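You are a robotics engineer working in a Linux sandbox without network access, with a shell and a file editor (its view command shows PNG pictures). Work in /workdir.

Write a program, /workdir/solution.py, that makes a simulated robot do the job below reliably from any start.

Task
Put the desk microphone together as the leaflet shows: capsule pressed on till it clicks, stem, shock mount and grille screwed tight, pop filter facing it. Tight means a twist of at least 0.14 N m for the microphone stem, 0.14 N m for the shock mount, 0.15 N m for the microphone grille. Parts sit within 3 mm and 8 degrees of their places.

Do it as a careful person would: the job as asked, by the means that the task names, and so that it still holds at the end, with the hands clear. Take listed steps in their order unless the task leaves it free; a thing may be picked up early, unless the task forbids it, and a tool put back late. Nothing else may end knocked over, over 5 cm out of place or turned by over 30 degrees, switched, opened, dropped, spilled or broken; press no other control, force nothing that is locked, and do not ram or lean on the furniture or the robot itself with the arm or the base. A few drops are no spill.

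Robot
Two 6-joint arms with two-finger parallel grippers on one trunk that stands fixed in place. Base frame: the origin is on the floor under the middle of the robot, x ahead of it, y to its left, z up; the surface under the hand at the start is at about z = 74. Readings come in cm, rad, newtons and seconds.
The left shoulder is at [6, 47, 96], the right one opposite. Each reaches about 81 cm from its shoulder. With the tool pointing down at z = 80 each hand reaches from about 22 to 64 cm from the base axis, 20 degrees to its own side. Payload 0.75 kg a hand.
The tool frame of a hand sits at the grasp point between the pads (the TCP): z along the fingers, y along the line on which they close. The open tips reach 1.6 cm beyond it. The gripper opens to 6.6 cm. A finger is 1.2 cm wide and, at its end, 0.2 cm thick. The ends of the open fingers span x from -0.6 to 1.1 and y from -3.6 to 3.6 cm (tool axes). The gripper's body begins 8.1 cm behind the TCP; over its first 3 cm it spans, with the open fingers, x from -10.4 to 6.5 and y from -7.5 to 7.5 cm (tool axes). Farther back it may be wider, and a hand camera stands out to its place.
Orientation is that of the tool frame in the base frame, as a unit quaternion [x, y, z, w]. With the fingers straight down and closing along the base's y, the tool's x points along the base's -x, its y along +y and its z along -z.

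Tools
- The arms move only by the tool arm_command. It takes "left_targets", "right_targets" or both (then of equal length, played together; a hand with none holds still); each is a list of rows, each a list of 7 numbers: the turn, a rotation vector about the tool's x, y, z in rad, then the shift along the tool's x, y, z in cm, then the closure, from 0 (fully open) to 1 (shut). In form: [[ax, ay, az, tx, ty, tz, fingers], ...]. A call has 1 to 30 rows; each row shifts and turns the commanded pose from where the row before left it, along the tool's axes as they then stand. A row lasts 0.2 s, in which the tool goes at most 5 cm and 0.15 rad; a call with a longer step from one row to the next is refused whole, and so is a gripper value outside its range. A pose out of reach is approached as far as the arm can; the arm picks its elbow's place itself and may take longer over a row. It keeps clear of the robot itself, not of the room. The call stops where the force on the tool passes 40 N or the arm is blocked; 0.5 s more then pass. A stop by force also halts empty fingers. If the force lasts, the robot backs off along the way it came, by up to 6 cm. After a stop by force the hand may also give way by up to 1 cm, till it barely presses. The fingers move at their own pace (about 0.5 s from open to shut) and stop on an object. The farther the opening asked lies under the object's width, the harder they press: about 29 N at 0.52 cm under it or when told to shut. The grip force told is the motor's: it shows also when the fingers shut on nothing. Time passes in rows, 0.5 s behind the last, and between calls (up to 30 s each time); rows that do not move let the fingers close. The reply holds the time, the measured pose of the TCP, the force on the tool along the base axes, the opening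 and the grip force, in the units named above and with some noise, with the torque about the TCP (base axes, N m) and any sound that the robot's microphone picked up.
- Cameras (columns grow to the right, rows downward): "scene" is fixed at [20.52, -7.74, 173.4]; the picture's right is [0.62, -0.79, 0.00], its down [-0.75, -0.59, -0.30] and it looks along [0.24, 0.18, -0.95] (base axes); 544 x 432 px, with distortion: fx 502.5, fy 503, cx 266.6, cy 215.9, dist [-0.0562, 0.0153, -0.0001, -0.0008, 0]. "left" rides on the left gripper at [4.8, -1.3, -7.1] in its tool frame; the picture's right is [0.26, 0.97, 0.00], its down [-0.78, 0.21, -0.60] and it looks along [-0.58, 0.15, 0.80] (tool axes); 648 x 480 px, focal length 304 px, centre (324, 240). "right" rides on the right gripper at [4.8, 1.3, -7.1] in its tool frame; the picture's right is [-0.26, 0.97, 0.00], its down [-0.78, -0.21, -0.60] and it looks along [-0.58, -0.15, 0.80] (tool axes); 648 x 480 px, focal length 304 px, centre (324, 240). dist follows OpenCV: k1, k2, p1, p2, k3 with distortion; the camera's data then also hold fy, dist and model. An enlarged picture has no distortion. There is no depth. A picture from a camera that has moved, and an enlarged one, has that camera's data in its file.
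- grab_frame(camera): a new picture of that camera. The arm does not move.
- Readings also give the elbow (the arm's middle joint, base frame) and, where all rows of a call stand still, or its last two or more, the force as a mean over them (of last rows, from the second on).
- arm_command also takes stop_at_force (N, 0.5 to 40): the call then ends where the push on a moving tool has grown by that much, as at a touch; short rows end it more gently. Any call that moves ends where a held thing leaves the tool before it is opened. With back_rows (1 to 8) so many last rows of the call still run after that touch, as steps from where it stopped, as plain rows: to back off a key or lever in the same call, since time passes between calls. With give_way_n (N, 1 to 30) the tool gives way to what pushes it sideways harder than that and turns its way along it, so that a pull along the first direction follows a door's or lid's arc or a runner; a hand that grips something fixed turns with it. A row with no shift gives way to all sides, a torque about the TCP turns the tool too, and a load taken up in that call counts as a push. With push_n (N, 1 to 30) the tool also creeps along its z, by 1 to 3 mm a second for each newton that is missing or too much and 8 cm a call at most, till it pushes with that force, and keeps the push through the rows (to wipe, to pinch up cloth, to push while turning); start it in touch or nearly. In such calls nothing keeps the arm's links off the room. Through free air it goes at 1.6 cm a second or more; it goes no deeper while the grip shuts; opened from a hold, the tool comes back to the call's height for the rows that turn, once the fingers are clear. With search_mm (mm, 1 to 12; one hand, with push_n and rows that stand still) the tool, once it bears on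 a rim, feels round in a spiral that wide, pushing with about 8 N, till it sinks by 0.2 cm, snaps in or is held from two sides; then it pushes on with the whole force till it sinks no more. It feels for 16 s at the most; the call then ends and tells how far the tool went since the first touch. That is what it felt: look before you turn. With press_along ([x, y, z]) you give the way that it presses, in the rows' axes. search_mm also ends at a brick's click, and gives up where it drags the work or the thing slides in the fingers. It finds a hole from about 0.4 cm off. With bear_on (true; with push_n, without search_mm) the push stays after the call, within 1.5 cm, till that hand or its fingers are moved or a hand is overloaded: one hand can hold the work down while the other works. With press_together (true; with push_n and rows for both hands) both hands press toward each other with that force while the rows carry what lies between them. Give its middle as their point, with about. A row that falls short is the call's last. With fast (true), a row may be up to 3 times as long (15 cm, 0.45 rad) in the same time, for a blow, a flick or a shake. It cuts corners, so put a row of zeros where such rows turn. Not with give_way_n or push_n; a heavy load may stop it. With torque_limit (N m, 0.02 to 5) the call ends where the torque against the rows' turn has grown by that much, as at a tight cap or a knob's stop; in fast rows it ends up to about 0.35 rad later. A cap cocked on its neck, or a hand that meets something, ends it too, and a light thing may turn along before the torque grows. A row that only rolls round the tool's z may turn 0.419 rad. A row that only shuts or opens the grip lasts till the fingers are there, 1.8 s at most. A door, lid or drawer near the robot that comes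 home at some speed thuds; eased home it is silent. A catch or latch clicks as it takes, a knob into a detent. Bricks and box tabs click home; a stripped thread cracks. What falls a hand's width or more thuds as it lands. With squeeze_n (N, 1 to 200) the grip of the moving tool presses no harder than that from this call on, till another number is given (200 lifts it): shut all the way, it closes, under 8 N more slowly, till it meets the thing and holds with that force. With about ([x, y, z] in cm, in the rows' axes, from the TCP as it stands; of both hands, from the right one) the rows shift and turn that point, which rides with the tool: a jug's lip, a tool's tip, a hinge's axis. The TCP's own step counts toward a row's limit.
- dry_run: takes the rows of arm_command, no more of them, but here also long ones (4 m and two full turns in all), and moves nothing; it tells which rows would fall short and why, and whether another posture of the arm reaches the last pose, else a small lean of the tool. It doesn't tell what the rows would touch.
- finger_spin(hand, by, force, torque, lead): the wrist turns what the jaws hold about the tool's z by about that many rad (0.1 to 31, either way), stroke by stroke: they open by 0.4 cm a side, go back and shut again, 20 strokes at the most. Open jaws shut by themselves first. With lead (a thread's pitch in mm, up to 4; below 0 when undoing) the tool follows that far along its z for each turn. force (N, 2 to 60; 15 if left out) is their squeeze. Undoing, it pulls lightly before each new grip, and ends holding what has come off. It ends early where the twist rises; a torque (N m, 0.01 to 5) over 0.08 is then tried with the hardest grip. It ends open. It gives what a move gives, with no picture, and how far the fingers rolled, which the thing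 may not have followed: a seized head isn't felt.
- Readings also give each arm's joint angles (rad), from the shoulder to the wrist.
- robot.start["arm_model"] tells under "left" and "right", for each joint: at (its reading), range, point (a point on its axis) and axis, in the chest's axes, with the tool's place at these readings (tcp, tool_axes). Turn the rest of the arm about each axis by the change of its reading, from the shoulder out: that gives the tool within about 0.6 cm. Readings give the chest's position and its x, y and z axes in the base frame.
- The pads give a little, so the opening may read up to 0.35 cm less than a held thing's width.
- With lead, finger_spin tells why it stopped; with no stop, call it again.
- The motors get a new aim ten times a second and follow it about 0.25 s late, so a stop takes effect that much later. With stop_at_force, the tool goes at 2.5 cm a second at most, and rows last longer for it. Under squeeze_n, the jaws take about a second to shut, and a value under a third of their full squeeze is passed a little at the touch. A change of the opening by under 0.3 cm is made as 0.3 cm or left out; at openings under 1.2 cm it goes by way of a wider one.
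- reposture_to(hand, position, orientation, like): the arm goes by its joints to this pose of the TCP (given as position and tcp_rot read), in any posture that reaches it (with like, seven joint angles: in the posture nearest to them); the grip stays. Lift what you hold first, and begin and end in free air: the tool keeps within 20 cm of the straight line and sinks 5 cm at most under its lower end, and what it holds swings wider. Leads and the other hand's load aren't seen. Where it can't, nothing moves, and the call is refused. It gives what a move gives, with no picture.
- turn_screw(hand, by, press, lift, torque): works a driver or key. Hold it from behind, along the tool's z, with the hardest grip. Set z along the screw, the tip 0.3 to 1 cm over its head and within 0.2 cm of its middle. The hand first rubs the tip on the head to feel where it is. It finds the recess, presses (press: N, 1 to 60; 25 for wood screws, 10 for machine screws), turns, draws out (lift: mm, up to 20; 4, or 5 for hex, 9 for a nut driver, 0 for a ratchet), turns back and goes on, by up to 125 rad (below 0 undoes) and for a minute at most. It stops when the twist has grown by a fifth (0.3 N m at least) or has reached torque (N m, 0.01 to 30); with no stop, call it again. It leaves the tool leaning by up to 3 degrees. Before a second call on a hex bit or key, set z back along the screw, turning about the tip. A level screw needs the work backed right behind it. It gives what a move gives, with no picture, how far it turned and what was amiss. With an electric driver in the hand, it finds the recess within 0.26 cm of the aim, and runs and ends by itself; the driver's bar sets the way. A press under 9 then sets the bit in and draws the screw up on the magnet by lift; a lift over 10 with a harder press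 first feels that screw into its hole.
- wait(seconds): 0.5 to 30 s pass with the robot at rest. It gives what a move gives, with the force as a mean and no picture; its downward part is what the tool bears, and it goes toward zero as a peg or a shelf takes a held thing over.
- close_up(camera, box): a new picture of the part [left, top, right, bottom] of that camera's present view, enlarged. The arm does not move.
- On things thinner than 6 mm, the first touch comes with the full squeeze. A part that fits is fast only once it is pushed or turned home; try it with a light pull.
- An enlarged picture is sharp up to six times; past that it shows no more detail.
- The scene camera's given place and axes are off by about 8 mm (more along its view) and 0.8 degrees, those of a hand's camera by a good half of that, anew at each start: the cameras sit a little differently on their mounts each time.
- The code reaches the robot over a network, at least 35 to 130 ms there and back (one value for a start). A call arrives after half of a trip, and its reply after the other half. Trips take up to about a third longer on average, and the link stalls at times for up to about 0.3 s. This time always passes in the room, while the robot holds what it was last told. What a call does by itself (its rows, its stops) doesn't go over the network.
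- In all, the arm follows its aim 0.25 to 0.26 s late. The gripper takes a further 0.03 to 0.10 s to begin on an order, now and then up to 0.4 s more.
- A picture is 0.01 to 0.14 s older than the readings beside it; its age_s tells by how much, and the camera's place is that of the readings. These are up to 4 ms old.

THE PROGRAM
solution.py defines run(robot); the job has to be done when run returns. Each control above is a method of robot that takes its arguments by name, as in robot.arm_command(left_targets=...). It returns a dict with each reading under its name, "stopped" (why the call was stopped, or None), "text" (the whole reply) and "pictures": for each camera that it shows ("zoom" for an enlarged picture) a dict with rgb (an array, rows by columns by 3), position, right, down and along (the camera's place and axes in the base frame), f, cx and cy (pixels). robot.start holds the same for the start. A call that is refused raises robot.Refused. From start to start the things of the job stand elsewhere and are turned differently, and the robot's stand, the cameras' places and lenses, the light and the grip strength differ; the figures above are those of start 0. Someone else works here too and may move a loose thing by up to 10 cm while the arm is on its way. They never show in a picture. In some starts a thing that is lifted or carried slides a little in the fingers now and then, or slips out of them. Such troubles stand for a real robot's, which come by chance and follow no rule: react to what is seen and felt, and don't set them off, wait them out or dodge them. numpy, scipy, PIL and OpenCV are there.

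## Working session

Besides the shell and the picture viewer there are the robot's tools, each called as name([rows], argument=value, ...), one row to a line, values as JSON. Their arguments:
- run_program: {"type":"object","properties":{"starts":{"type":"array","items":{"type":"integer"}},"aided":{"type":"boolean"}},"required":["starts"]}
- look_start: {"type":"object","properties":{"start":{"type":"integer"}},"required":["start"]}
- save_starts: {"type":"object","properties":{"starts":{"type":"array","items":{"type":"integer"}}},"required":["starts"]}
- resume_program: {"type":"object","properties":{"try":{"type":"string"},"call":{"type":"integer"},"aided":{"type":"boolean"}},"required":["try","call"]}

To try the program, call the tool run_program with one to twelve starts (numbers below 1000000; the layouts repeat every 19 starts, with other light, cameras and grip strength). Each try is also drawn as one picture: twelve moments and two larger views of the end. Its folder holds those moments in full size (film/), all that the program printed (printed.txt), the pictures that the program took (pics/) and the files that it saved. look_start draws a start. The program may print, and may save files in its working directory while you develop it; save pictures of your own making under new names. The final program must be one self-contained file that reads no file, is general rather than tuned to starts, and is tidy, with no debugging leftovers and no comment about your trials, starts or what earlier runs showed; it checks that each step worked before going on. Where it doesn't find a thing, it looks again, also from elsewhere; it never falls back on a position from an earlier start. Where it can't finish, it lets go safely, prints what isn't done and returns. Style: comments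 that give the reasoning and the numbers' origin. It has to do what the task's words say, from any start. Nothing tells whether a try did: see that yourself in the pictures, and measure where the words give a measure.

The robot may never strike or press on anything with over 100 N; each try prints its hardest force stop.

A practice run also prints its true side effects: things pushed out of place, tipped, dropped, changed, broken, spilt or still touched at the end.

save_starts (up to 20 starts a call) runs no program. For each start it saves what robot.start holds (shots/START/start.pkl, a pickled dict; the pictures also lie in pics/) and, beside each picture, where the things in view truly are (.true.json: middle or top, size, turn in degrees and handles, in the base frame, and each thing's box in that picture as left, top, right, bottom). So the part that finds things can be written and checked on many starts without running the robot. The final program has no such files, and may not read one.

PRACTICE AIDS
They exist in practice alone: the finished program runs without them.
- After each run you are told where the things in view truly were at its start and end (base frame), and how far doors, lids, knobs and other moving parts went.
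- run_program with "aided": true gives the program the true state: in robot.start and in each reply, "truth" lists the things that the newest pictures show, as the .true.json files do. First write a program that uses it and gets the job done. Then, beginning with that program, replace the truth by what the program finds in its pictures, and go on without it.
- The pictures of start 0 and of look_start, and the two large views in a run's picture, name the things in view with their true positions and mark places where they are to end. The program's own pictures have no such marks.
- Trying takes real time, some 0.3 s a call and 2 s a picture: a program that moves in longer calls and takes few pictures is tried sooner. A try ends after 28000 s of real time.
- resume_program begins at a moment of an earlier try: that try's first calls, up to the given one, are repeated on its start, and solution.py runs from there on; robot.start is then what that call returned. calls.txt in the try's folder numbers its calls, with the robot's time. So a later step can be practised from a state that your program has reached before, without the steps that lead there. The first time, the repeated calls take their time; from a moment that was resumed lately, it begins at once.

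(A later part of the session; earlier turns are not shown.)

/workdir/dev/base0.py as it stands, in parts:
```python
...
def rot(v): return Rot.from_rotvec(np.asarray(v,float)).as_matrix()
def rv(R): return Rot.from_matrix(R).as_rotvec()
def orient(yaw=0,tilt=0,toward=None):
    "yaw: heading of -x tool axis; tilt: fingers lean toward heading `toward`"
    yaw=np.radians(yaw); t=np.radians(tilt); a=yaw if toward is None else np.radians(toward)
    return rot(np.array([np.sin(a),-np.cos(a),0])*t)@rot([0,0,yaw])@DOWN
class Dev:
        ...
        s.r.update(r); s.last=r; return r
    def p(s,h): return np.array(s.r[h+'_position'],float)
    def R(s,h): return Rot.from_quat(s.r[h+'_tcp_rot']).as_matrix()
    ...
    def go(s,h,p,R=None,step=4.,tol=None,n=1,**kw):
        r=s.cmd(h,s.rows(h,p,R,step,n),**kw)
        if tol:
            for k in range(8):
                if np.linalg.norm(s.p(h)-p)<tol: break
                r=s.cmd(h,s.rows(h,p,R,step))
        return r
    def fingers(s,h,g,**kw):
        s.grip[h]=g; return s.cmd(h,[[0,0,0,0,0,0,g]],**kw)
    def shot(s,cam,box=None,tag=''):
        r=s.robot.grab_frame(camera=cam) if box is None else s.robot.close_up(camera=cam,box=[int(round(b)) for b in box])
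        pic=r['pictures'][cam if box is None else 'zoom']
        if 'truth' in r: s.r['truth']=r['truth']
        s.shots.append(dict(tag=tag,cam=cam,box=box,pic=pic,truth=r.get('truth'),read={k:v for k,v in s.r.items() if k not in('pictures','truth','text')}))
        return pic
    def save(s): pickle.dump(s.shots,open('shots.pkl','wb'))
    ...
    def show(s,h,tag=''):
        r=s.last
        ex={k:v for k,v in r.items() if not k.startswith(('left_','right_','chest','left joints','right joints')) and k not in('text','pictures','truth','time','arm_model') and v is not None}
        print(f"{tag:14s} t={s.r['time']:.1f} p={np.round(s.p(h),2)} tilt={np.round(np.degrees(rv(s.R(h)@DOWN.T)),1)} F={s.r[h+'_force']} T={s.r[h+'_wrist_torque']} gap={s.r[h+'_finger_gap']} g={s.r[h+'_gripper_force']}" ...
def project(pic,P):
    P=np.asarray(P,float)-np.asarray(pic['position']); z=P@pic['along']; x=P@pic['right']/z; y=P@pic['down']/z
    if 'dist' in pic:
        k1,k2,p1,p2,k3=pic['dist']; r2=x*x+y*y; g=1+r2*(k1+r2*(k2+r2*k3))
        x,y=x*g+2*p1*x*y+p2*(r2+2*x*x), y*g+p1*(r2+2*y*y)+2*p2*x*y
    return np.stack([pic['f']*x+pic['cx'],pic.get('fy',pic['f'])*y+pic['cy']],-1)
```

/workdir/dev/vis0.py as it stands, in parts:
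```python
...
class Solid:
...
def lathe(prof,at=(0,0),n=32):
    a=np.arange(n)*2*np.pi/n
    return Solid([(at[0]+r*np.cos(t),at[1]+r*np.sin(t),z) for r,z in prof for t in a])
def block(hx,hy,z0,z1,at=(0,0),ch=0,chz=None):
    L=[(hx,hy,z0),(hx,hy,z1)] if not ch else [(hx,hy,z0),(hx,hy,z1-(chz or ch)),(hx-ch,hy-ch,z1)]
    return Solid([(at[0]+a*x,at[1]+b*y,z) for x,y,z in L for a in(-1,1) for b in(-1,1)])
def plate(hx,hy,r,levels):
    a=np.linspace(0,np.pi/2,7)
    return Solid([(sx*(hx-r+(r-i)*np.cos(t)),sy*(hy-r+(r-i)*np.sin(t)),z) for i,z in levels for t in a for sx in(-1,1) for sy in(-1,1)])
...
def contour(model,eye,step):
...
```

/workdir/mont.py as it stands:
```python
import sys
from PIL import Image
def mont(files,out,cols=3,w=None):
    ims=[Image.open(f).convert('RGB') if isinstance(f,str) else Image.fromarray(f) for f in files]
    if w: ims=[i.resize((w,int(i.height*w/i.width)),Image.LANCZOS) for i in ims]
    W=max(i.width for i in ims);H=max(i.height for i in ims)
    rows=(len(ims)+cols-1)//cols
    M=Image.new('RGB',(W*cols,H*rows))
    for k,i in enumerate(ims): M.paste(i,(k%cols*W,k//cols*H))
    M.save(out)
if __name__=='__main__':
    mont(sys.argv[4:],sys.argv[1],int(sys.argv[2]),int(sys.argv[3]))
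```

View /workdir/tmp/a.png

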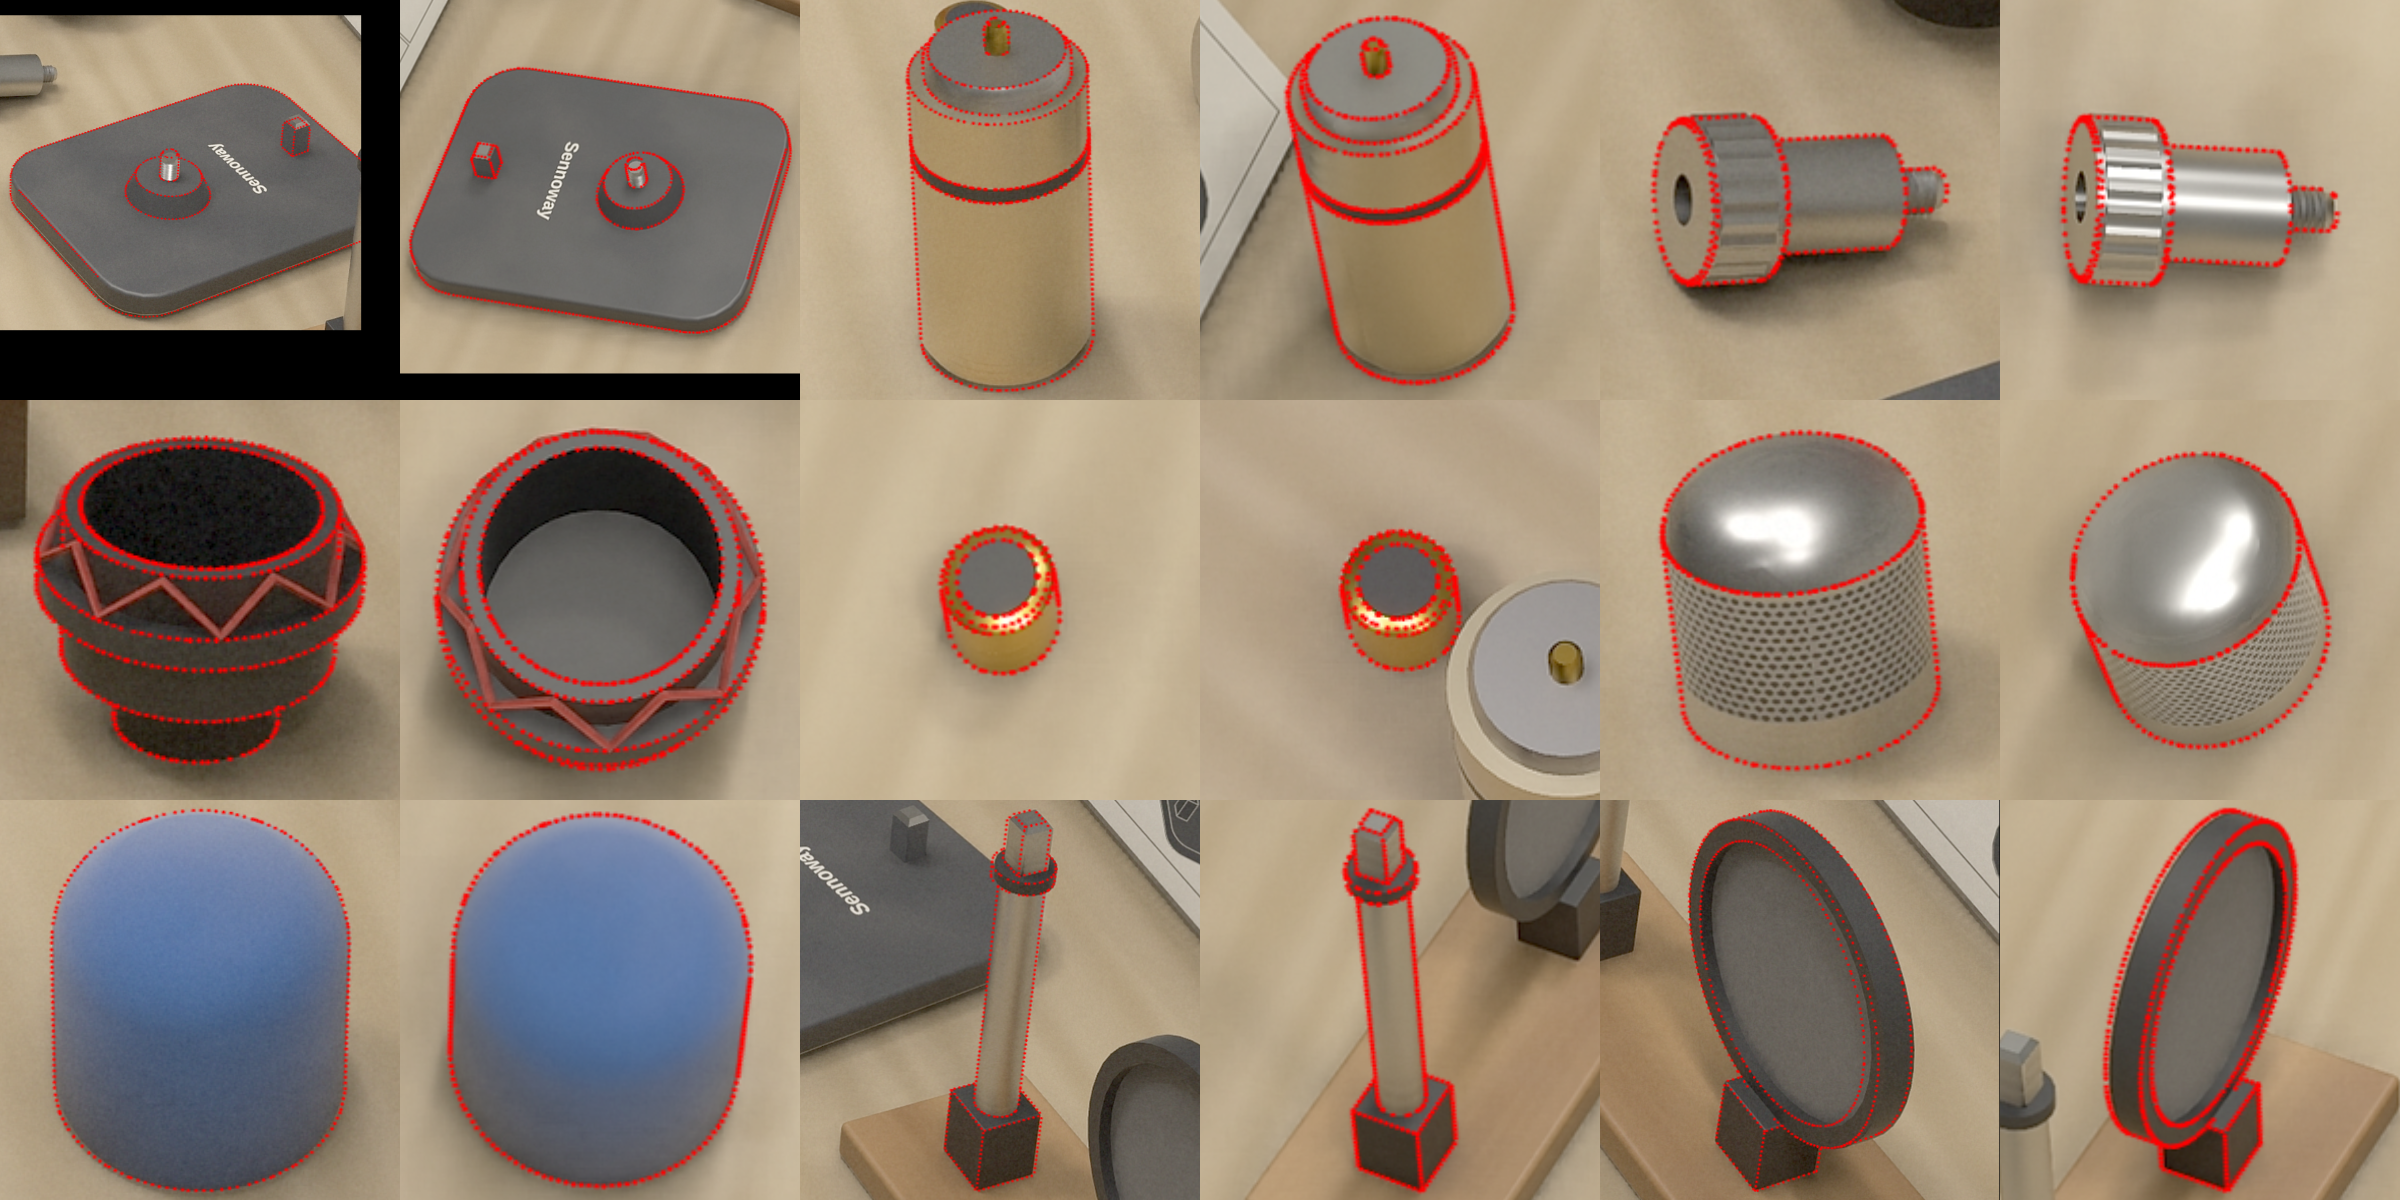

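```bash
cd /workdir; cat >> dev/vis0.py <<'E'
def gradients(pic):
    if 'g' not in pic:
        im=cv2.GaussianBlur(np.sqrt(pic['rgb'].astype('f4')*255),(0,0),1.0); pic['im']=im
        gx=cv2.Sobel(im,-1,1,0)/8; gy=cv2.Sobel(im,-1,0,1)/8
        pic['g']=(gx,gy)
    return pic['g']
def outline(pic,model,R,o,step):
    P,T,O=contour(model,R.T@(np.array(pic['position'])-o),step); W=P@R.T+o
    uv=project(pic,W); t=project(pic,W+.01*T@R.T)-uv; t/=np.linalg.norm(t,axis=1,keepdims=True)+1e-9
    return P,uv,np.c_[t[:,1],-t[:,0]]
def profile(pic,uv,n,R):
    gradients(pic); im=pic['im']; d=np.arange(-R-1,R+2); out=0
    for s in(-1.5,0,1.5):
        q=uv[:,None]+n[:,None]*d[:,None]+s*np.c_[n[:,1],-n[:,0]][:,None]
        out=out+cv2.remap(im,q[...,0].astype('f4'),q[...,1].astype('f4'),cv2.INTER_LINEAR,borderMode=cv2.BORDER_REPLICATE)
    return np.linalg.norm(out[:,2:]-out[:,:-2],axis=2)/6
def edges(pic,uv,n,sig):
    R=int(3*sig)+2; g=profile(pic,uv,n,R); d=np.arange(-R,R+1)
    pk=(g[:,1:-1]>=g[:,2:])&(g[:,1:-1]>g[:,:-2])&(g[:,1:-1]>1.5); w=pk*np.sqrt(g[:,1:-1])*np.exp(-d[1:-1]**2/2/sig**2); k=w.argmax(1)+1; r=np.arange(len(k)); ok=w.max(1)>.3
    a,b,c=g[r,k-1],g[r,k],g[r,k+1]; e=d[k]+.5*(a-c)/(a-2*b+c-1e-9)
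    H,W=pic['rgb'].shape[:2]; ok&=(uv>3).all(1)&(uv[:,0]<W-4)&(uv[:,1]<H-4)
    return np.where(ok,e,0),ok*np.minimum(b/8,1)
def fit6(pic,model,R,o,sigs=(8,6,4,3,2,2,1.5,1.5),step=.25):
    for sig in sigs:
        P,uv,n=outline(pic,model,R,o,step); e,w0=edges(pic,uv,n,sig); W=P@R.T
        J=np.array([((project(pic,o+W+d)-uv)*n).sum(1)/1e-3 for d in [np.cross(a*1e-3,W) for a in np.eye(3)]+[a*1e-3 for a in np.eye(3)]]).T
        x=np.zeros(6)
        for it in range(4):
            r=e-J@x; w=w0/(1+(r/(sig/2))**2)**2; x=np.linalg.solve(J.T@(J*w[:,None])+np.diag([30]*3+[.3]*3)*sig**2,J.T@(w*e))
        R=rot(x[:3])@R; o=o+x[3:]
    return R,o,((abs(r)<1)*(w0>.2)).mean()
E
cat > tmp/cal.py <<'E'
import sys; exec(open('dev/base0.py').read()); exec(open('dev/vis0.py').read()); sys.path.insert(0,'.')
from mont import mont
BASE=[plate(5.5,7.15,2.2,[(0,0),(0,.98),(.04,1.06),(.12,1.1)]),lathe([(1.8,1.1),(1.4,2.05)],(0,1.63)),lathe([(.38,2.05),(.38,3.05),(.31,3.15)],(0,1.63)),block(.41,.41,1.1,2.5,(0,-5.0),.1,.2)]
np.set_printoptions(suppress=True,linewidth=200)
if __name__=='__main__':
  for run in sys.argv[1:]:
    S=pickle.load(open(f'runs/{run}/shots.pkl','rb')); out=[];res=[]
    t=[t for t in S[0]['truth'] if t['name']=='microphone base'][0]; R0=rot([0,0,np.radians(t['yaw'])]); o0=np.array([*t['centre'][:2],74.])
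    for s in S[1:]:
        pic=s['pic']; gx,gy=gradients(pic); P,uv,n=outline(pic,BASE,R0,o0,.5)
        D=np.stack(np.meshgrid(np.arange(-50,51,2),np.arange(-50,51,2)),-1).reshape(-1,2); best=(-1,)
        for a in(-.06,-.03,0,.03,.06):
          for k in(.96,1,1.04):
            c=uv.mean(0); q=np.clip(((uv-c)@rot([0,0,a])[:2,:2].T*k+c+D[:,None]).round().astype(int),0,[647,479])
            sc=np.minimum(np.linalg.norm(gx[q[...,1],q[...,0]]*n[:,:1]+gy[q[...,1],q[...,0]]*n[:,1:],axis=2),10).mean(1)
            if sc.max()>best[0]: best=(sc.max(),D[sc.argmax()],a)
        C=np.array(pic['position']); ray=lambda u:(lambda v:v/np.linalg.norm(v))(pic['along']+pic['right']*(u[0]-pic['cx'])/pic['f']+pic['down']*(u[1]-pic['cy'])/pic['f'])
        Q=rot(ray(c+best[1])*best[2])@rot(np.cross(ray(c),ray(c+best[1])))
        R,o,qual=fit6(pic,BASE,Q@R0,C+Q@(o0-C))
        E=R0@R.T; h=s['cam']; p=np.array(s['read'][h+'_position']); Rt=Rot.from_quat(s['read'][h+'_tcp_rot']).as_matrix()
        dp=o0+E@(p-o)-p; q=np.array(s['read'][h+'_joint angles'])
        print(h[0],f'{qual:.2f}',np.round(np.degrees(rv(E)),1),np.round(np.degrees(Rt.T@rv(E)),1),'dp',np.round(dp,2),'p',np.round(p),'q',np.round(q[[0,1,3,4,5,6]],2))
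        res.append(dict(h=h,qual=qual,E=E,dp=dp,p=p,Rt=Rt,q=q,pic={k:v for k,v in pic.items() if k not in('rgb','g','im')},model=s['read']['arm_model'][h]))
        im=pic['rgb'].copy()
        for u in outline(pic,BASE,R,o,.3)[1]: cv2.circle(im,tuple((u*16).astype(int).tolist()),10,(255,0,0),-1,cv2.LINE_AA,4)
        u=project(pic,o); out.append(cv2.warpAffine(im,np.c_[np.eye(2),130-u],(260,260)))
    pickle.dump(res,open(f'tmp/cal_{run}.pkl','wb')); mont(out[::3],'tmp/a.png',5)
E
python3 tmp/cal.py 006_start1 006_start17 > tmp/o.txt; head -44 tmp/o.txt
```

```text
l 0.83 [-1.5  4.9  7.6] [ 2.6  2.3 -8.5] dp [-0.7   1.21  0.21] p [31.  6. 90.] q [ 1.04  0.36  1.64 -0.07  0.89  0.25]
l 0.86 [-2.2  4.5  6.3] [ 4.3 -2.6 -6.3] dp [-0.44  1.59  0.22] p [41.  8. 92.] q [ 0.84  0.65  1.06  0.    1.43 -0.81]
l 0.80 [-2.1  4.7  7.6] [ 0.2  2.6 -8.8] dp [-0.16  1.32 -0.46] p [33.  1. 89.] q [ 1.14  0.44  1.61 -0.4   0.68  0.76]
l 0.84 [-2.1  5.2  7.4] [ 0.7  2.7 -8.8] dp [-0.16  1.32 -0.32] p [34.  1. 90.] q [ 1.09  0.44  1.6  -0.32  0.66  0.61]
l 0.85 [-1.9  4.8  7.5] [-0.2  2.8 -8.6] dp [-0.21  1.18 -0.61] p [30.  1. 95.] q [ 1.21  0.32  1.62 -0.43  0.78  0.86]
l 0.75 [-0.6  4.2  7. ] [ 3.   2.7 -7. ] dp [-0.77  0.76  0.52] p [32.  3. 90.] q [1.03 0.58 1.25 0.   1.3  0.33]
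l 0.87 [-1.9  4.4  6.5] [ 4.8 -0.4 -6.5] dp [-0.67  1.35  0.34] p [37.  5. 92.] q [ 0.93  0.65  1.08  0.    1.42 -0.3 ]
l 0.85 [-1.2  4.5  6.9] [ 4.7  0.8 -6.8] dp [-0.67  1.17  0.56] p [36.  6. 89.] q [ 0.93  0.62  1.24  0.    1.3  -0.19]
l 0.86 [-2.7  4.7  5.3] [ 5.  -1.7 -5.4] dp [-0.47  1.9   0.17] p [38.  4. 98.] q [ 0.94  0.68  0.8  -0.    1.65 -0.44]
l 0.88 [-2.   5.2  7.3] [ 3.6  0.1 -8.5] dp [-0.58  1.37  0.29] p [34. 10. 89.] q [ 0.89  0.34  1.7   0.1   0.87 -0.35]
l 0.84 [-2.3  5.8  5.9] [ 3.9 -2.3 -7.3] dp [-0.34  1.57  0.28] p [40.  2. 91.] q [ 0.86  0.66  1.08  0.19  1.19 -0.78]
l 0.83 [-2.1  5.3  7.1] [ 3.6 -1.2 -8.3] dp [-0.62  1.18  0.35] p [37. 11. 91.] q [ 0.79  0.35  1.61  0.18  0.99 -0.68]
l 0.84 [-1.   4.   5.6] [ 3.7  1.6 -5.7] dp [-0.83  0.98  0.34] p [35.  2. 97.] q [ 1.01  0.68  0.83 -0.01  1.62  0.09]
l 0.87 [-0.7  3.7  6.1] [ 3.1  2.1 -6.2] dp [-0.89  0.73  0.29] p [34.  1. 94.] q [ 1.02  0.7   0.92 -0.    1.52  0.24]
l 0.84 [-1.9  5.8  5.9] [ 3.2 -3.8 -6.9] dp [-0.1   1.6   0.43] p [42.  3. 89.] q [ 0.8   0.78  0.97  0.24  1.3  -1.17]
l 0.80 [-1.8  4.9  6. ] [ 3.   2.3 -7. ] dp [-0.6   0.85 -0.04] p [39. -3. 92.] q [ 1.01  0.78  0.84 -0.07  1.26  0.27]
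l 0.88 [-2.2  4.4  6.5] [ 4.6 -1.8 -6.4] dp [-0.52  1.5   0.24] p [39.  7. 92.] q [ 0.87  0.62  1.11 -0.    1.42 -0.62]
l 0.88 [-2.3  4.2  7.3] [-0.7  3.2 -8.1] dp [-0.19  1.1  -0.7 ] p [30. -2. 94.] q [ 1.26  0.49  1.37 -0.5   1.    1.15]
l 0.85 [-2.3  4.6  5.9] [ 4.6 -2.2 -5.9] dp [-0.44  1.68  0.24] p [40.  2. 91.] q [ 0.92  0.85  0.74 -0.    1.55 -0.64]
l 0.83 [-0.8  4.4  6.5] [ 3.9  2.4 -6.4] dp [-0.73  0.95  0.6 ] p [34.  4. 91.] q [1.   0.63 1.13 0.   1.4  0.17]
l 0.89 [-1.6  4.4  6.7] [ 4.6  0.5 -6.8] dp [-0.79  1.28  0.4 ] p [34.  8. 94.] q [ 0.95  0.46  1.34  0.    1.34 -0.16]
l 0.88 [-1.1  3.8  7.4] [ 0.6  2.9 -7.8] dp [-0.74  0.86 -0.31] p [28.  1. 92.] q [ 1.2   0.44  1.43 -0.21  1.07  0.82]
r 0.85 [ 0.5 -3.6 -0.6] [-1.1 -3.3  1. ] dp [-0.64  1.13  0.85] p [28.  5. 90.] q [ 1.27  0.83  0.83 -0.27  1.49  1.55]
r 0.91 [-1.6 -2.7 -0.3] [3.  0.8 0.4] dp [ 0.12 -0.1   0.45] p [ 38. -10.  92.] q [ 0.86  0.51  1.31  0.    1.33 -0.45]
r 0.85 [-0.6 -2.4  0.6] [ 1.8 -1.5 -1.1] dp [-0.5   0.27  0.71] p [31. -8. 92.] q [ 1.04  0.28  1.7  -0.12  0.92  0.42]
r 0.92 [-1.5 -1.9  0.5] [ 2.2  0.3 -1.1] dp [-0.36  0.04  0.69] p [ 32. -13.  92.] q [ 0.9   0.17  1.86  0.04  0.86 -0.12]
r 0.86 [-0.3 -3.5 -0.2] [ 0.5 -3.5  0.1] dp [-0.6   0.7   0.59] p [37. -0. 90.] q [ 1.05  0.69  1.08 -0.23  1.24  1.06]
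r 0.91 [-1.3 -3.6 -0.6] [ 2.4 -3.   0.6] dp [-0.38  0.56  0.31] p [32. -3. 91.] q [ 1.03  0.61  1.18 -0.01  1.36  0.69]
r 0.77 [-3.8 -1.3 -0. ] [-0.4  4.   0.2] dp [-0.05 -0.47 -0.37] p [ 45. -15.  92.] q [ 0.48  0.52  1.37  0.56  1.26 -1.71]
r 0.74 [-3.2 -1.2  0.2] [ 0.9  3.2 -0.7] dp [-0.3  -0.42 -0.16] p [ 40. -15.  94.] q [ 0.57  0.26  1.72  0.56  0.96 -1.32]
r 0.87 [-1.2 -3.8 -0.8] [ 1.4 -3.7  0.7] dp [-0.45  0.6   0.31] p [35. -1. 91.] q [ 1.02  0.74  0.96 -0.01  1.44  0.98]
r 0.90 [-1.7 -3.3 -0.2] [ 3.1 -2.   0.3] dp [-0.29  0.5   0.4 ] p [33. -5. 88.] q [ 0.99  0.59  1.3  -0.    1.28  0.46]
r 0.77 [-2.9 -1.1  0.3] [ 0.9  2.9 -0.8] dp [-0.24 -0.41 -0.13] p [ 39. -14.  95.] q [ 0.61  0.22  1.74  0.55  0.92 -1.22]
r 0.90 [-1.3 -3.6 -0.7] [ 2.8 -2.7  0.6] dp [-0.39  0.47  0.33] p [34. -4. 93.] q [ 1.    0.57  1.19 -0.01  1.37  0.56]
r 0.81 [-1.5 -2.1 -0.1] [ 2.5  0.  -0.5] dp [-0.14  0.14  0.59] p [37. -5. 94.] q [ 0.93  0.44  1.36  0.01  1.1  -0.04]
r 0.91 [-1.8 -3.7 -1.1] [ 3.7 -1.8  1. ] dp [-0.41  0.51  0.32] p [34. -5. 96.] q [ 0.98  0.52  1.14 -0.    1.45  0.32]
r 0.89 [-0.9 -3.6 -1.2] [ 0.9 -3.6  1.2] dp [-0.36  0.5   0.39] p [36.  0. 91.] q [1.   0.84 0.77 0.   1.54 1.01]
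r 0.88 [-1.8 -3.3 -0.6] [ 3.5 -1.3  0.7] dp [-0.24  0.37  0.43] p [37. -4. 88.] q [0.94 0.71 1.08 0.   1.38 0.23]
r 0.91 [-1.9 -2.6 -0.4] [2.8 1.5 0.4] dp [ 0.18 -0.16  0.46] p [ 38. -13.  95.] q [ 0.81  0.39  1.4   0.    1.35 -0.61]
r 0.76 [-3.2 -1.3  0.2] [ 0.7  3.3 -0.6] dp [-0.26 -0.42 -0.18] p [ 40. -13.  93.] q [ 0.59  0.32  1.65  0.57  0.98 -1.36]
r 0.81 [-2.3 -1.2  0.9] [ 1.1  1.9 -1.7] dp [-0.61 -0.15  0.17] p [ 37. -13.  89.] q [ 0.71  0.25  1.93  0.53  0.58 -0.99]
r 0.88 [-1.2 -3.1 -0.7] [3.  1.5 0.6] dp [ 0.09 -0.2   0.41] p [41. -6. 90.] q [ 0.86  0.69  1.05  0.    1.39 -0.79]
r 0.87 [-2.1 -3.  -0.3] [2.5 2.6 0.4] dp [ 0.18 -0.03  0.42] p [ 42. -11.  89.] q [ 0.79  0.64  1.18 -0.01  1.34 -0.98]
r 0.87 [-2.5 -2.2 -0.3] [ 1.2  3.2 -0. ] dp [ 0.14 -0.32  0.09] p [ 43. -10.  91.] q [ 0.7   0.57  1.27  0.26  1.22 -1.31]
```

```bash
cd /workdir; cat > tmp/cal2.py <<'E'
import sys; exec(open('dev/base0.py').read())
from scipy.optimize import least_squares
np.set_printoptions(suppress=True,linewidth=200,precision=2)
JI=[0,1,3,4,5,6]
def fk(m,q):
    R=np.eye(3); t=np.zeros(3); A=[];P=[]
    for j in JI:
        a=np.array(m['axis'][j]); a/=np.linalg.norm(a); p=np.array(m['point'][j])+[0,0,96]; A.append(R@a); P.append(R@p+t)
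        Q=rot(a*(q[j]-m['at'][j])); t=t+R@(p-Q@p); R=R@Q
    return R@np.array(m['tool_axes']).T, R@(np.array(m['tcp'])+[0,0,96])+t,np.array(A),np.array(P)
def grav(A,P,p):
    ms=[(1,.8,(P[1]+P[2])/2),(2,.7,(P[2]+P[4])/2),(4,.9,(P[4]*.65+p*.35))]
    return np.array([sum(A[j]@np.cross(c-P[j],[0,0,-9.8*m])/100 for k,m,c in ms if k>=j or (k==4 and j==4)) for j in range(6)])
for run in sys.argv[1:]:
  D=pickle.load(open(f'tmp/cal_{run}.pkl','rb'))
  for mode in(0,1,2):
    def res(x,show=False):
        out=[]
        for d in D:
            if d['qual']<.7: continue
            k=0 if d['h']=='left' else 18; y=x[k:k+18]; R,p,A,P=fk(d['model'],d['q'])
            dq=y[:6].copy(); g=grav(A,P,p)
            if mode>0: dq+=y[12:18]*g
            q=d['q'].copy(); q[JI]+=dq; R2,p2,_,_=fk(d['model'],q)
            Rt=d['Rt']; C=np.array(d['pic']['position'])
            E=R2@R.T; Ct=d['p']+(p2-p)+E@(C-d['p'])+E@Rt@y[9:12]; E=E@rot(Rt@y[6:9])
            Cm=d['p']+d['dp']+d['E']@(C-d['p']); 
            Y=rot([0,0,x[36]]); B=np.array([45,0,74]); Em=Y@d['E']; Cm=B+Y@(Cm-B)
            out.append(np.r_[np.degrees(rv(Em@E.T)),(Cm-Ct)*3])
            if show and mode==2: print(d['h'][0],out[-1]/[1,1,1,3,3,3],g,p-d['p'])
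        out=np.array(out)
        if show: print(mode,'rms',out.std(0)/[1,1,1,3,3,3]); return
        pr=np.r_[[.06]*6,[.008]*3,[.3]*3,[.03]*6]
        return np.r_[out.ravel(),.3*x[:36]/np.r_[pr,pr],.3*x[36]/.005]
    if mode==2 and len(sys.argv)>2: continue
    x=least_squares(res,np.zeros(37)).x; res(x,True)
    for k in(0,18): print('  off',np.degrees(x[k:k+6]),'camrot',np.degrees(x[k+6:k+9]),'campos',x[k+9:k+12],'sag deg/Nm',np.degrees(x[k+12:k+18]))
E
python3 tmp/cal2.py 006_start1 006_start17;python3 tmp/cal2.py 006_start17 | sed -n 7,30p
```

```text
0 rms [0.31 0.25 0.11 0.09 0.15 0.15]
  off [-2.23  0.07 -0.17  4.38  1.88  4.13] camrot [ 0.08 -0.65 -0.02] campos [ 0.88 -0.56 -0.2 ] sag deg/Nm [-0.  0. -0.  0. -0.  0.]
  off [ 1.48  0.58 -0.65 -3.81 -0.56  2.21] camrot [-0.22  0.15  0.05] campos [ 0.45  0.06 -0.66] sag deg/Nm [0. 0. 0. 0. 0. 0.]
1 rms [0.32 0.25 0.14 0.1  0.14 0.13]
  off [-2.23 -0.94  0.71  4.41  1.85  4.12] camrot [ 0.06 -0.52 -0.02] campos [ 0.92 -0.55 -0.15] sag deg/Nm [-0.    0.13 -0.27 -0.99  0.6   0.  ]
  off [ 1.48 -0.13 -0.03 -3.79 -0.5   2.23] camrot [-0.21  0.15  0.05] campos [ 0.46  0.06 -0.55] sag deg/Nm [-0.    0.08 -0.2   0.42  2.24  0.  ]
0 rms [0.19 0.25 0.08 0.1  0.08 0.15]
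  off [ 1.06  0.04 -0.13 -2.39 -0.67 -4.29] camrot [ 0.07 -0.68  0.08] campos [ 0.   -0.03  0.57] sag deg/Nm [ 0. -0.  0. -0. -0. -0.]
  off [-0.26 -0.2   0.26  1.21 -1.14 -1.23] camrot [ 0.49 -0.21  0.  ] campos [ 0.45  0.07 -0.1 ] sag deg/Nm [0. 0. 0. 0. 0. 0.]
1 rms [0.21 0.27 0.1  0.09 0.07 0.1 ]
  off [ 1.09 -1.63  0.   -2.44 -0.67 -4.25] camrot [ 0.16 -0.57  0.08] campos [ 0.07 -0.04  0.71] sag deg/Nm [ 0.    0.2  -0.08 -0.46  2.05 -0.  ]
  off [-0.25 -1.78  1.93  1.21 -1.12 -1.21] camrot [ 0.49 -0.21  0.  ] campos [ 0.47  0.06 -0.01] sag deg/Nm [ 0.    0.19 -0.47  0.28  1.28  0.  ]
l [ 0.04  0.24 -0.08  0.01  0.08  0.09] [0.   6.9  3.51 0.03 0.15 0.  ] [ 0.04 -0.    0.02]
l [-0.41  0.22 -0.12  0.1   0.05 -0.07] [ 0.    8.42  3.66 -0.    0.    0.  ] [-0.04 -0.04  0.02]
l [ 0.07  0.21 -0.11  0.08 -0.08  0.07] [0.   7.38 3.58 0.13 0.22 0.  ] [-0.   -0.   -0.01]
l [-0.05  0.03 -0.16  0.07 -0.06 -0.  ] [0.   7.38 3.6  0.11 0.25 0.  ] [0.01 0.03 0.  ]
l [-0.04  0.2  -0.11  0.05  0.01 -0.07] [0.   6.93 3.73 0.17 0.22 0.  ] [-0.04 -0.07  0.05]
l [ 0.08 -0.34  0.06 -0.06 -0.02 -0.18] [ 0.    7.99  3.59 -0.01  0.01  0.  ] [-0.06 -0.05  0.01]
l [-0.35  0.28 -0.04  0.15  0.15  0.08] [ 0.    8.36  3.65 -0.   -0.    0.  ] [-0.    0.03  0.02]
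l [0.11 0.41 0.03 0.09 0.01 0.16] [ 0.    8.12  3.55  0.   -0.01  0.  ] [ 0.02 -0.   -0.  ]
l [ 0.27  0.13  0.04 -0.04  0.02  0.06] [ 0.    6.66  3.5  -0.04  0.15  0.  ] [-0.08  0.   -0.04]
l [0.31 0.13 0.   0.02 0.01 0.05] [ 0.    6.89  3.56 -0.09  0.12  0.  ] [ 0.01 -0.   -0.02]
l [ 0.09 -0.77  0.12 -0.26 -0.14 -0.15] [0.   8.52 3.66 0.   0.01 0.  ] [0.01 0.04 0.05]
l [ 0.18 -0.52  0.06 -0.1  -0.13 -0.03] [0.   8.66 3.68 0.   0.01 0.  ] [-0.03 -0.02  0.  ]
l [-0.48 -0.16 -0.04  0.01  0.02  0.07] [ 0.    8.91  3.72 -0.14  0.06  0.  ] [-0.05 -0.05 -0.02]
l [-0.3   0.17 -0.05  0.08  0.07 -0.06] [ 0.    8.24  3.64  0.   -0.01  0.  ] [-0.02  0.01  0.04]
l [-0.04  0.32 -0.1   0.04  0.11  0.1 ] [0.   7.72 3.73 0.24 0.14 0.  ] [-0.02 -0.03 -0.  ]
l [ 0.3  -0.42  0.1  -0.12 -0.16 -0.13] [ 0.    8.21  3.65 -0.   -0.    0.  ] [-0.04 -0.04  0.02]
l [-0.03  0.34 -0.03  0.07  0.12  0.01] [ 0.    7.62  3.58 -0.   -0.01  0.  ] [-0.03 -0.05 -0.03]
l [ 0.04 -0.08 -0.03 -0.03  0.02 -0.11] [0.   7.51 3.66 0.11 0.12 0.  ] [-0.02 -0.01 -0.02]
l [ 0.12  0.02  0.07 -0.12 -0.06  0.05] [ 0.    8.35  3.64 -0.17  0.01  0.  ] [-0.04  0.02 -0.05]
l [0.13 0.15 0.13 0.   0.   0.11] [ 0.    7.12  3.58 -0.03  0.14  0.  ] [ 0.   -0.02 -0.03]
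r [-0.27  0.31  0.18  0.08 -0.02  0.15] [ 0.    6.77  3.58 -0.01  0.15  0.  ] [-0.02  0.05  0.03]
r [ 0.02 -0.03  0.11 -0.01  0.01  0.05] [ 0.    8.63  3.66 -0.3   0.    0.  ] [ 0.02 -0.03 -0.04]
r [-0.18  0.15 -0.04  0.06  0.   -0.04] [ 0.    7.22  3.65 -0.25  0.1   0.  ] [-0.07  0.03 -0.03]
r [-0.24 -0.46 -0.12 -0.14  0.11 -0.11] [0.   8.67 3.67 0.   0.01 0.  ] [-0.02  0.04  0.03]
```

```bash
cd /workdir; cat dev/base0.py > solution.py; cat >> solution.py <<'E'
def run(robot):
    d=Dev(robot)
    d.go('left',[25,30,100],orient(0)); d.go('right',[25,-30,100],orient(0))
    for g in (0,.25,.5,.75,1):
        for h in('left','right'):
            d.fingers(h,g); d.shot(h,tag=f'g{g}'); d.show(h)
    d.fingers('right',0.5); d.fingers('left',0)
    d.go('right',[32,-8,92],orient(0))
    d.go('left',[31,12,97],orient(-90,50)); d.shot('left',tag='side')
    d.go('right',[32,-8,92],orient(-90)); d.shot('left',tag='front')
    d.go('right',[32,-8,92],orient(90)); d.shot('left',tag='back')
    d.save()
E
```

```text
(no output)
```

run_program(starts=[17], aided=true)

```text
start 17: the program ran to its end; ended at 30 s after 31 calls; force stops 0; side effects: none; picture: runs/008_start17/film.png
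truly, at the start (base frame, cm): microphone base middle [49.2, 0.1, 75.6], turned 84.0 degrees; microphone body middle [61.3, 12.8, 78.6], turned 47.0 degrees; foam windshield middle [36.4, -21.1, 76.8], turned 99.0 degrees; pop filter post middle [58.5, -12.7, 81.0], turned -89.0 degrees; pop filter middle [58.6, -21.2, 80.2], turned -89.0 degrees; microphone stem middle [35.5, 4.4, 75.2], turned -38.0 degrees; shock mount middle [46.8, 13.0, 76.2], turned 70.0 degrees; microphone capsule middle [31.3, -5.2, 74.9], turned 13.0 degrees; microphone grille middle [41.3, -12.7, 76.2], turned -53.0 degrees; red sign letter middle [42.5, 31.0, 77.6], turned -98.0 degrees; peg board middle [58.5, -17.7, 75.2], turned -89.0 degrees; pink sign letter middle [43.0, 40.5, 77.6], turned -75.0 degrees
truly, at the end (base frame, cm): microphone base middle [49.2, 0.1, 75.6], turned 84.0 degrees; microphone body middle [61.3, 12.8, 78.6], turned 47.0 degrees; foam windshield middle [36.4, -21.1, 76.8], turned 99.0 degrees; pop filter post middle [58.5, -12.7, 81.0], turned -89.0 degrees; pop filter middle [58.6, -21.2, 80.2], turned -89.0 degrees; microphone stem middle [35.5, 4.4, 75.2], turned -38.0 degrees; shock mount middle [46.8, 13.0, 76.2], turned 70.0 degrees; microphone capsule middle [31.3, -5.2, 74.9], turned 13.0 degrees; microphone grille middle [41.3, -12.7, 76.2], turned -53.0 degrees; red sign letter middle [42.5, 31.0, 77.6], turned -98.0 degrees; peg board middle [58.5, -17.7, 75.2], turned -89.0 degrees; pink sign letter middle [43.0, 40.5, 77.6], turned -75.0 degrees
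               t=4.0 p=[25.04 29.86 99.99] tilt=[-0.3 -0.1  0.1] F=[1.3, -2.1, 0.7] T=[0.04, 0.05, 0.03] gap=6.6 g=0.0 {}
               t=4.8 p=[ 25.09 -29.89  99.95] tilt=[-0.2  0.  -0.2] F=[1.2, 0.9, 1.2] T=[-0.06, 0.06, -0.02] gap=6.6 g=0.0 {}
               t=5.9 p=[25.06 29.92 99.97] tilt=[-0.5  0.1  0. ] F=[1.6, -1.4, 0.3] T=[0.03, -0.03, -0.03] gap=4.99 g=0.0 {}
               t=7.0 p=[ 25.05 -29.94  99.95] tilt=[-0.1 -0.2 -0.2] F=[1.0, 0.5, -0.1] T=[0.01, 0.06, 0.03] gap=4.99 g=0.0 {}
               t=8.2 p=[ 25.05  29.94 100.01] tilt=[-0.6  0.   0.1] F=[1.0, -0.6, 0.1] T=[0.03, 0.08, 0.04] gap=3.31 g=0.0 {}
               t=9.3 p=[ 25.01 -29.92  99.93] tilt=[ 0.  -0.1 -0.1] F=[2.0, 1.8, 1.5] T=[-0.08, 0.02, -0.01] gap=3.31 g=0.0 {}
               t=10.4 p=[25.04 29.94 99.99] tilt=[-0.6 -0.1  0.2] F=[1.1, -0.5, 0.8] T=[0.03, 0.04, 0.0] gap=1.7 g=0.1 {}
               t=11.5 p=[ 25.02 -29.95  99.92] tilt=[-0.1 -0.1 -0.1] F=[0.7, 0.7, 0.5] T=[-0.01, 0.05, 0.0] gap=1.7 g=0.0 {}
               t=12.5 p=[25.01 29.96 99.98] tilt=[-0.3 -0.1  0.3] F=[0.0, -0.5, 0.3] T=[-0.05, -0.04, 0.02] gap=0.0 g=21.8 {}
               t=13.6 p=[ 25.   -29.96  99.91] tilt=[ 0.   0.  -0.1] F=[2.0, 1.1, 0.9] T=[-0.06, 0.07, 0.0] gap=0.0 g=21.2 {}
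```

```bash
cd /workdir; cat runs/008*/printed.txt; cat > tmp/t.py <<'E'
import sys; exec(open('dev/base0.py').read()); sys.path.insert(0,'.')
from mont import mont
S=pickle.load(open('runs/008_start17/shots.pkl','rb'))
g=lambda i:(255*(S[i]['pic']['rgb']/255)**.5).astype('u1')
mont([g(0),g(4),g(8),g(10)[::-1,::-1],g(11)[::-1,::-1],g(12)[::-1,::-1]],'tmp/a.png',3)
E
python3 tmp/t.py
```

```text
               t=4.0 p=[25.04 29.86 99.99] tilt=[-0.3 -0.1  0.1] F=[1.3, -2.1, 0.7] T=[0.04, 0.05, 0.03] gap=6.6 g=0.0 {}
               t=4.8 p=[ 25.09 -29.89  99.95] tilt=[-0.2  0.  -0.2] F=[1.2, 0.9, 1.2] T=[-0.06, 0.06, -0.02] gap=6.6 g=0.0 {}
               t=5.9 p=[25.06 29.92 99.97] tilt=[-0.5  0.1  0. ] F=[1.6, -1.4, 0.3] T=[0.03, -0.03, -0.03] gap=4.99 g=0.0 {}
               t=7.0 p=[ 25.05 -29.94  99.95] tilt=[-0.1 -0.2 -0.2] F=[1.0, 0.5, -0.1] T=[0.01, 0.06, 0.03] gap=4.99 g=0.0 {}
               t=8.2 p=[ 25.05  29.94 100.01] tilt=[-0.6  0.   0.1] F=[1.0, -0.6, 0.1] T=[0.03, 0.08, 0.04] gap=3.31 g=0.0 {}
               t=9.3 p=[ 25.01 -29.92  99.93] tilt=[ 0.  -0.1 -0.1] F=[2.0, 1.8, 1.5] T=[-0.08, 0.02, -0.01] gap=3.31 g=0.0 {}
               t=10.4 p=[25.04 29.94 99.99] tilt=[-0.6 -0.1  0.2] F=[1.1, -0.5, 0.8] T=[0.03, 0.04, 0.0] gap=1.7 g=0.1 {}
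               t=11.5 p=[ 25.02 -29.95  99.92] tilt=[-0.1 -0.1 -0.1] F=[0.7, 0.7, 0.5] T=[-0.01, 0.05, 0.0] gap=1.7 g=0.0 {}
               t=12.5 p=[25.01 29.96 99.98] tilt=[-0.3 -0.1  0.3] F=[0.0, -0.5, 0.3] T=[-0.05, -0.04, 0.02] gap=0.0 g=21.8 {}
               t=13.6 p=[ 25.   -29.96  99.91] tilt=[ 0.   0.  -0.1] F=[2.0, 1.1, 0.9] T=[-0.06, 0.07, 0.0] gap=0.0 g=21.2 {}
```

View /workdir/tmp/a.png

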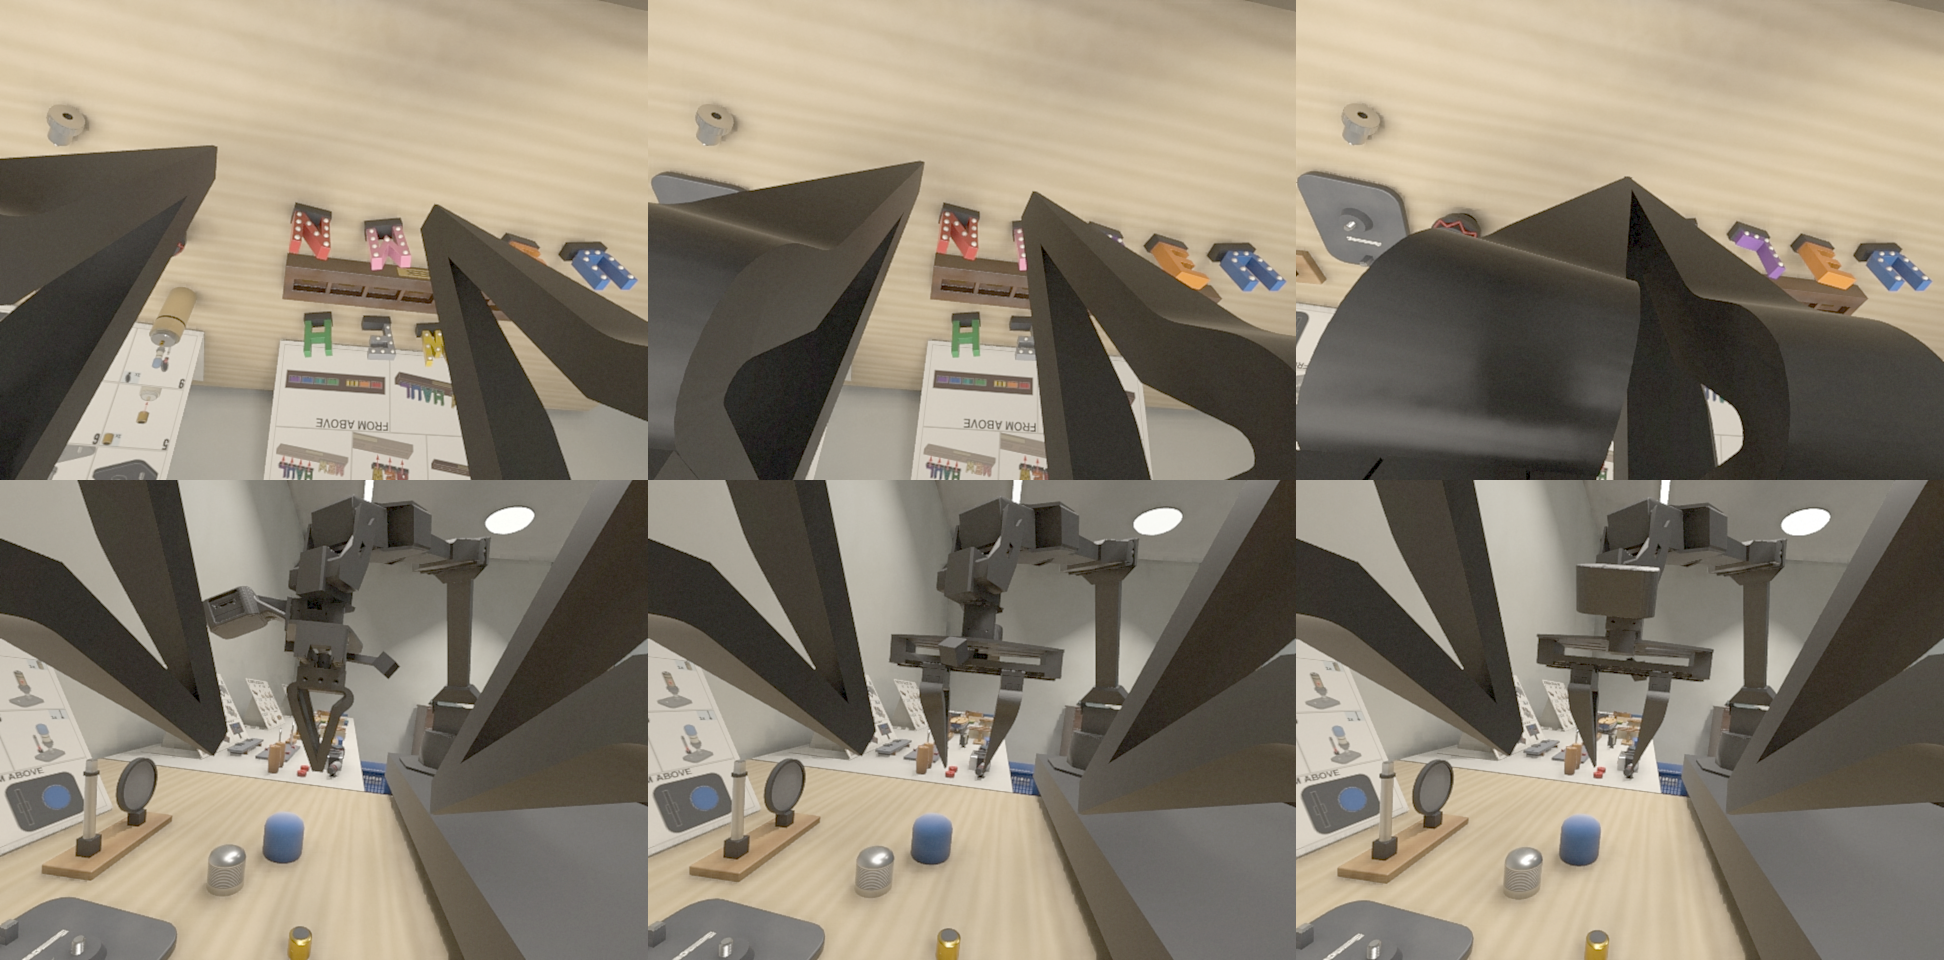

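```bash
cd /workdir; cat > tmp/fing.py <<'E'
import sys; exec(open('dev/base0.py').read()); exec(open('dev/vis0.py').read()); sys.path.insert(0,'.')
from mont import mont
from scipy.optimize import least_squares
np.set_printoptions(suppress=True,linewidth=200,precision=3)
S=pickle.load(open('runs/008_start17/shots.pkl','rb'))
CAL={'left':([0.07,-.68,.08],[0,-.03,.57]),'right':([.49,-.21,0],[.45,.07,-.1])}
def toolpic(s,dp=0):
    h=s['cam']; p=np.array(s['read'][h+'_position']); R=Rot.from_quat(s['read'][h+'_tcp_rot']).as_matrix(); pic=dict(s['pic']); Q=rot(np.radians(CAL[h][0]))
    pic['position']=R.T@(pic['position']-p)+CAL[h][1]+dp
    for k in('right','down','along'): pic[k]=Q@R.T@pic[k]
    return pic
def fingers(gap,p):
    xa,xb,t0,zt,Xa,Xb,t1,y0,y1=p
    return [Solid([(x,sg*(gap/2+y),z) for z,xs,ys in((zt,(xa,xb),(y0,t0)),(-3,(Xa,Xb),(y1,t1))) for x in xs for y in ys]) for sg in(-1,1)]
p=np.array([-.3,.3,.2,1.6,-1.6,1.6,1.4,0,0.]); 
if len(sys.argv)>1: p=np.array(eval(sys.argv[1]))
out=[]
for s in S[:6]:
    pic=toolpic(s); print(pic['position'],pic['right'],pic['down'],pic['along'])
    P,uv,n=outline(pic,fingers(s['read'][s['cam']+'_finger_gap'],p),np.eye(3),np.zeros(3),.1)
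    im=(255*(pic['rgb']/255)**.5).astype('u1')
    for u in uv: cv2.circle(im,tuple((u*16).astype(int).tolist()),10,(255,0,0),-1,cv2.LINE_AA,4)
    out.append(im)
mont([out[0],out[4],out[1],out[5]],'tmp/a.png',2)
E
python3 tmp/fing.py
```

```text
[ 4.748 -1.323 -6.542] [0.254 0.967 0.004] [-0.769  0.204 -0.606] [-0.587  0.151  0.795]
[ 5.305  1.302 -7.135] [-0.255  0.967  0.004] [-0.772 -0.201 -0.603] [-0.582 -0.157  0.798]
[ 4.774 -1.297 -6.541] [0.255 0.967 0.005] [-0.768  0.205 -0.607] [-0.588  0.151  0.795]
[ 5.257  1.327 -7.122] [-0.255  0.967  0.008] [-0.774 -0.2   -0.601] [-0.58  -0.159  0.799]
[ 4.773 -1.312 -6.537] [0.255 0.967 0.004] [-0.768  0.205 -0.607] [-0.588  0.151  0.795]
[ 5.259  1.34  -7.13 ] [-0.256  0.967  0.008] [-0.774 -0.2   -0.601] [-0.58  -0.16   0.799]
```

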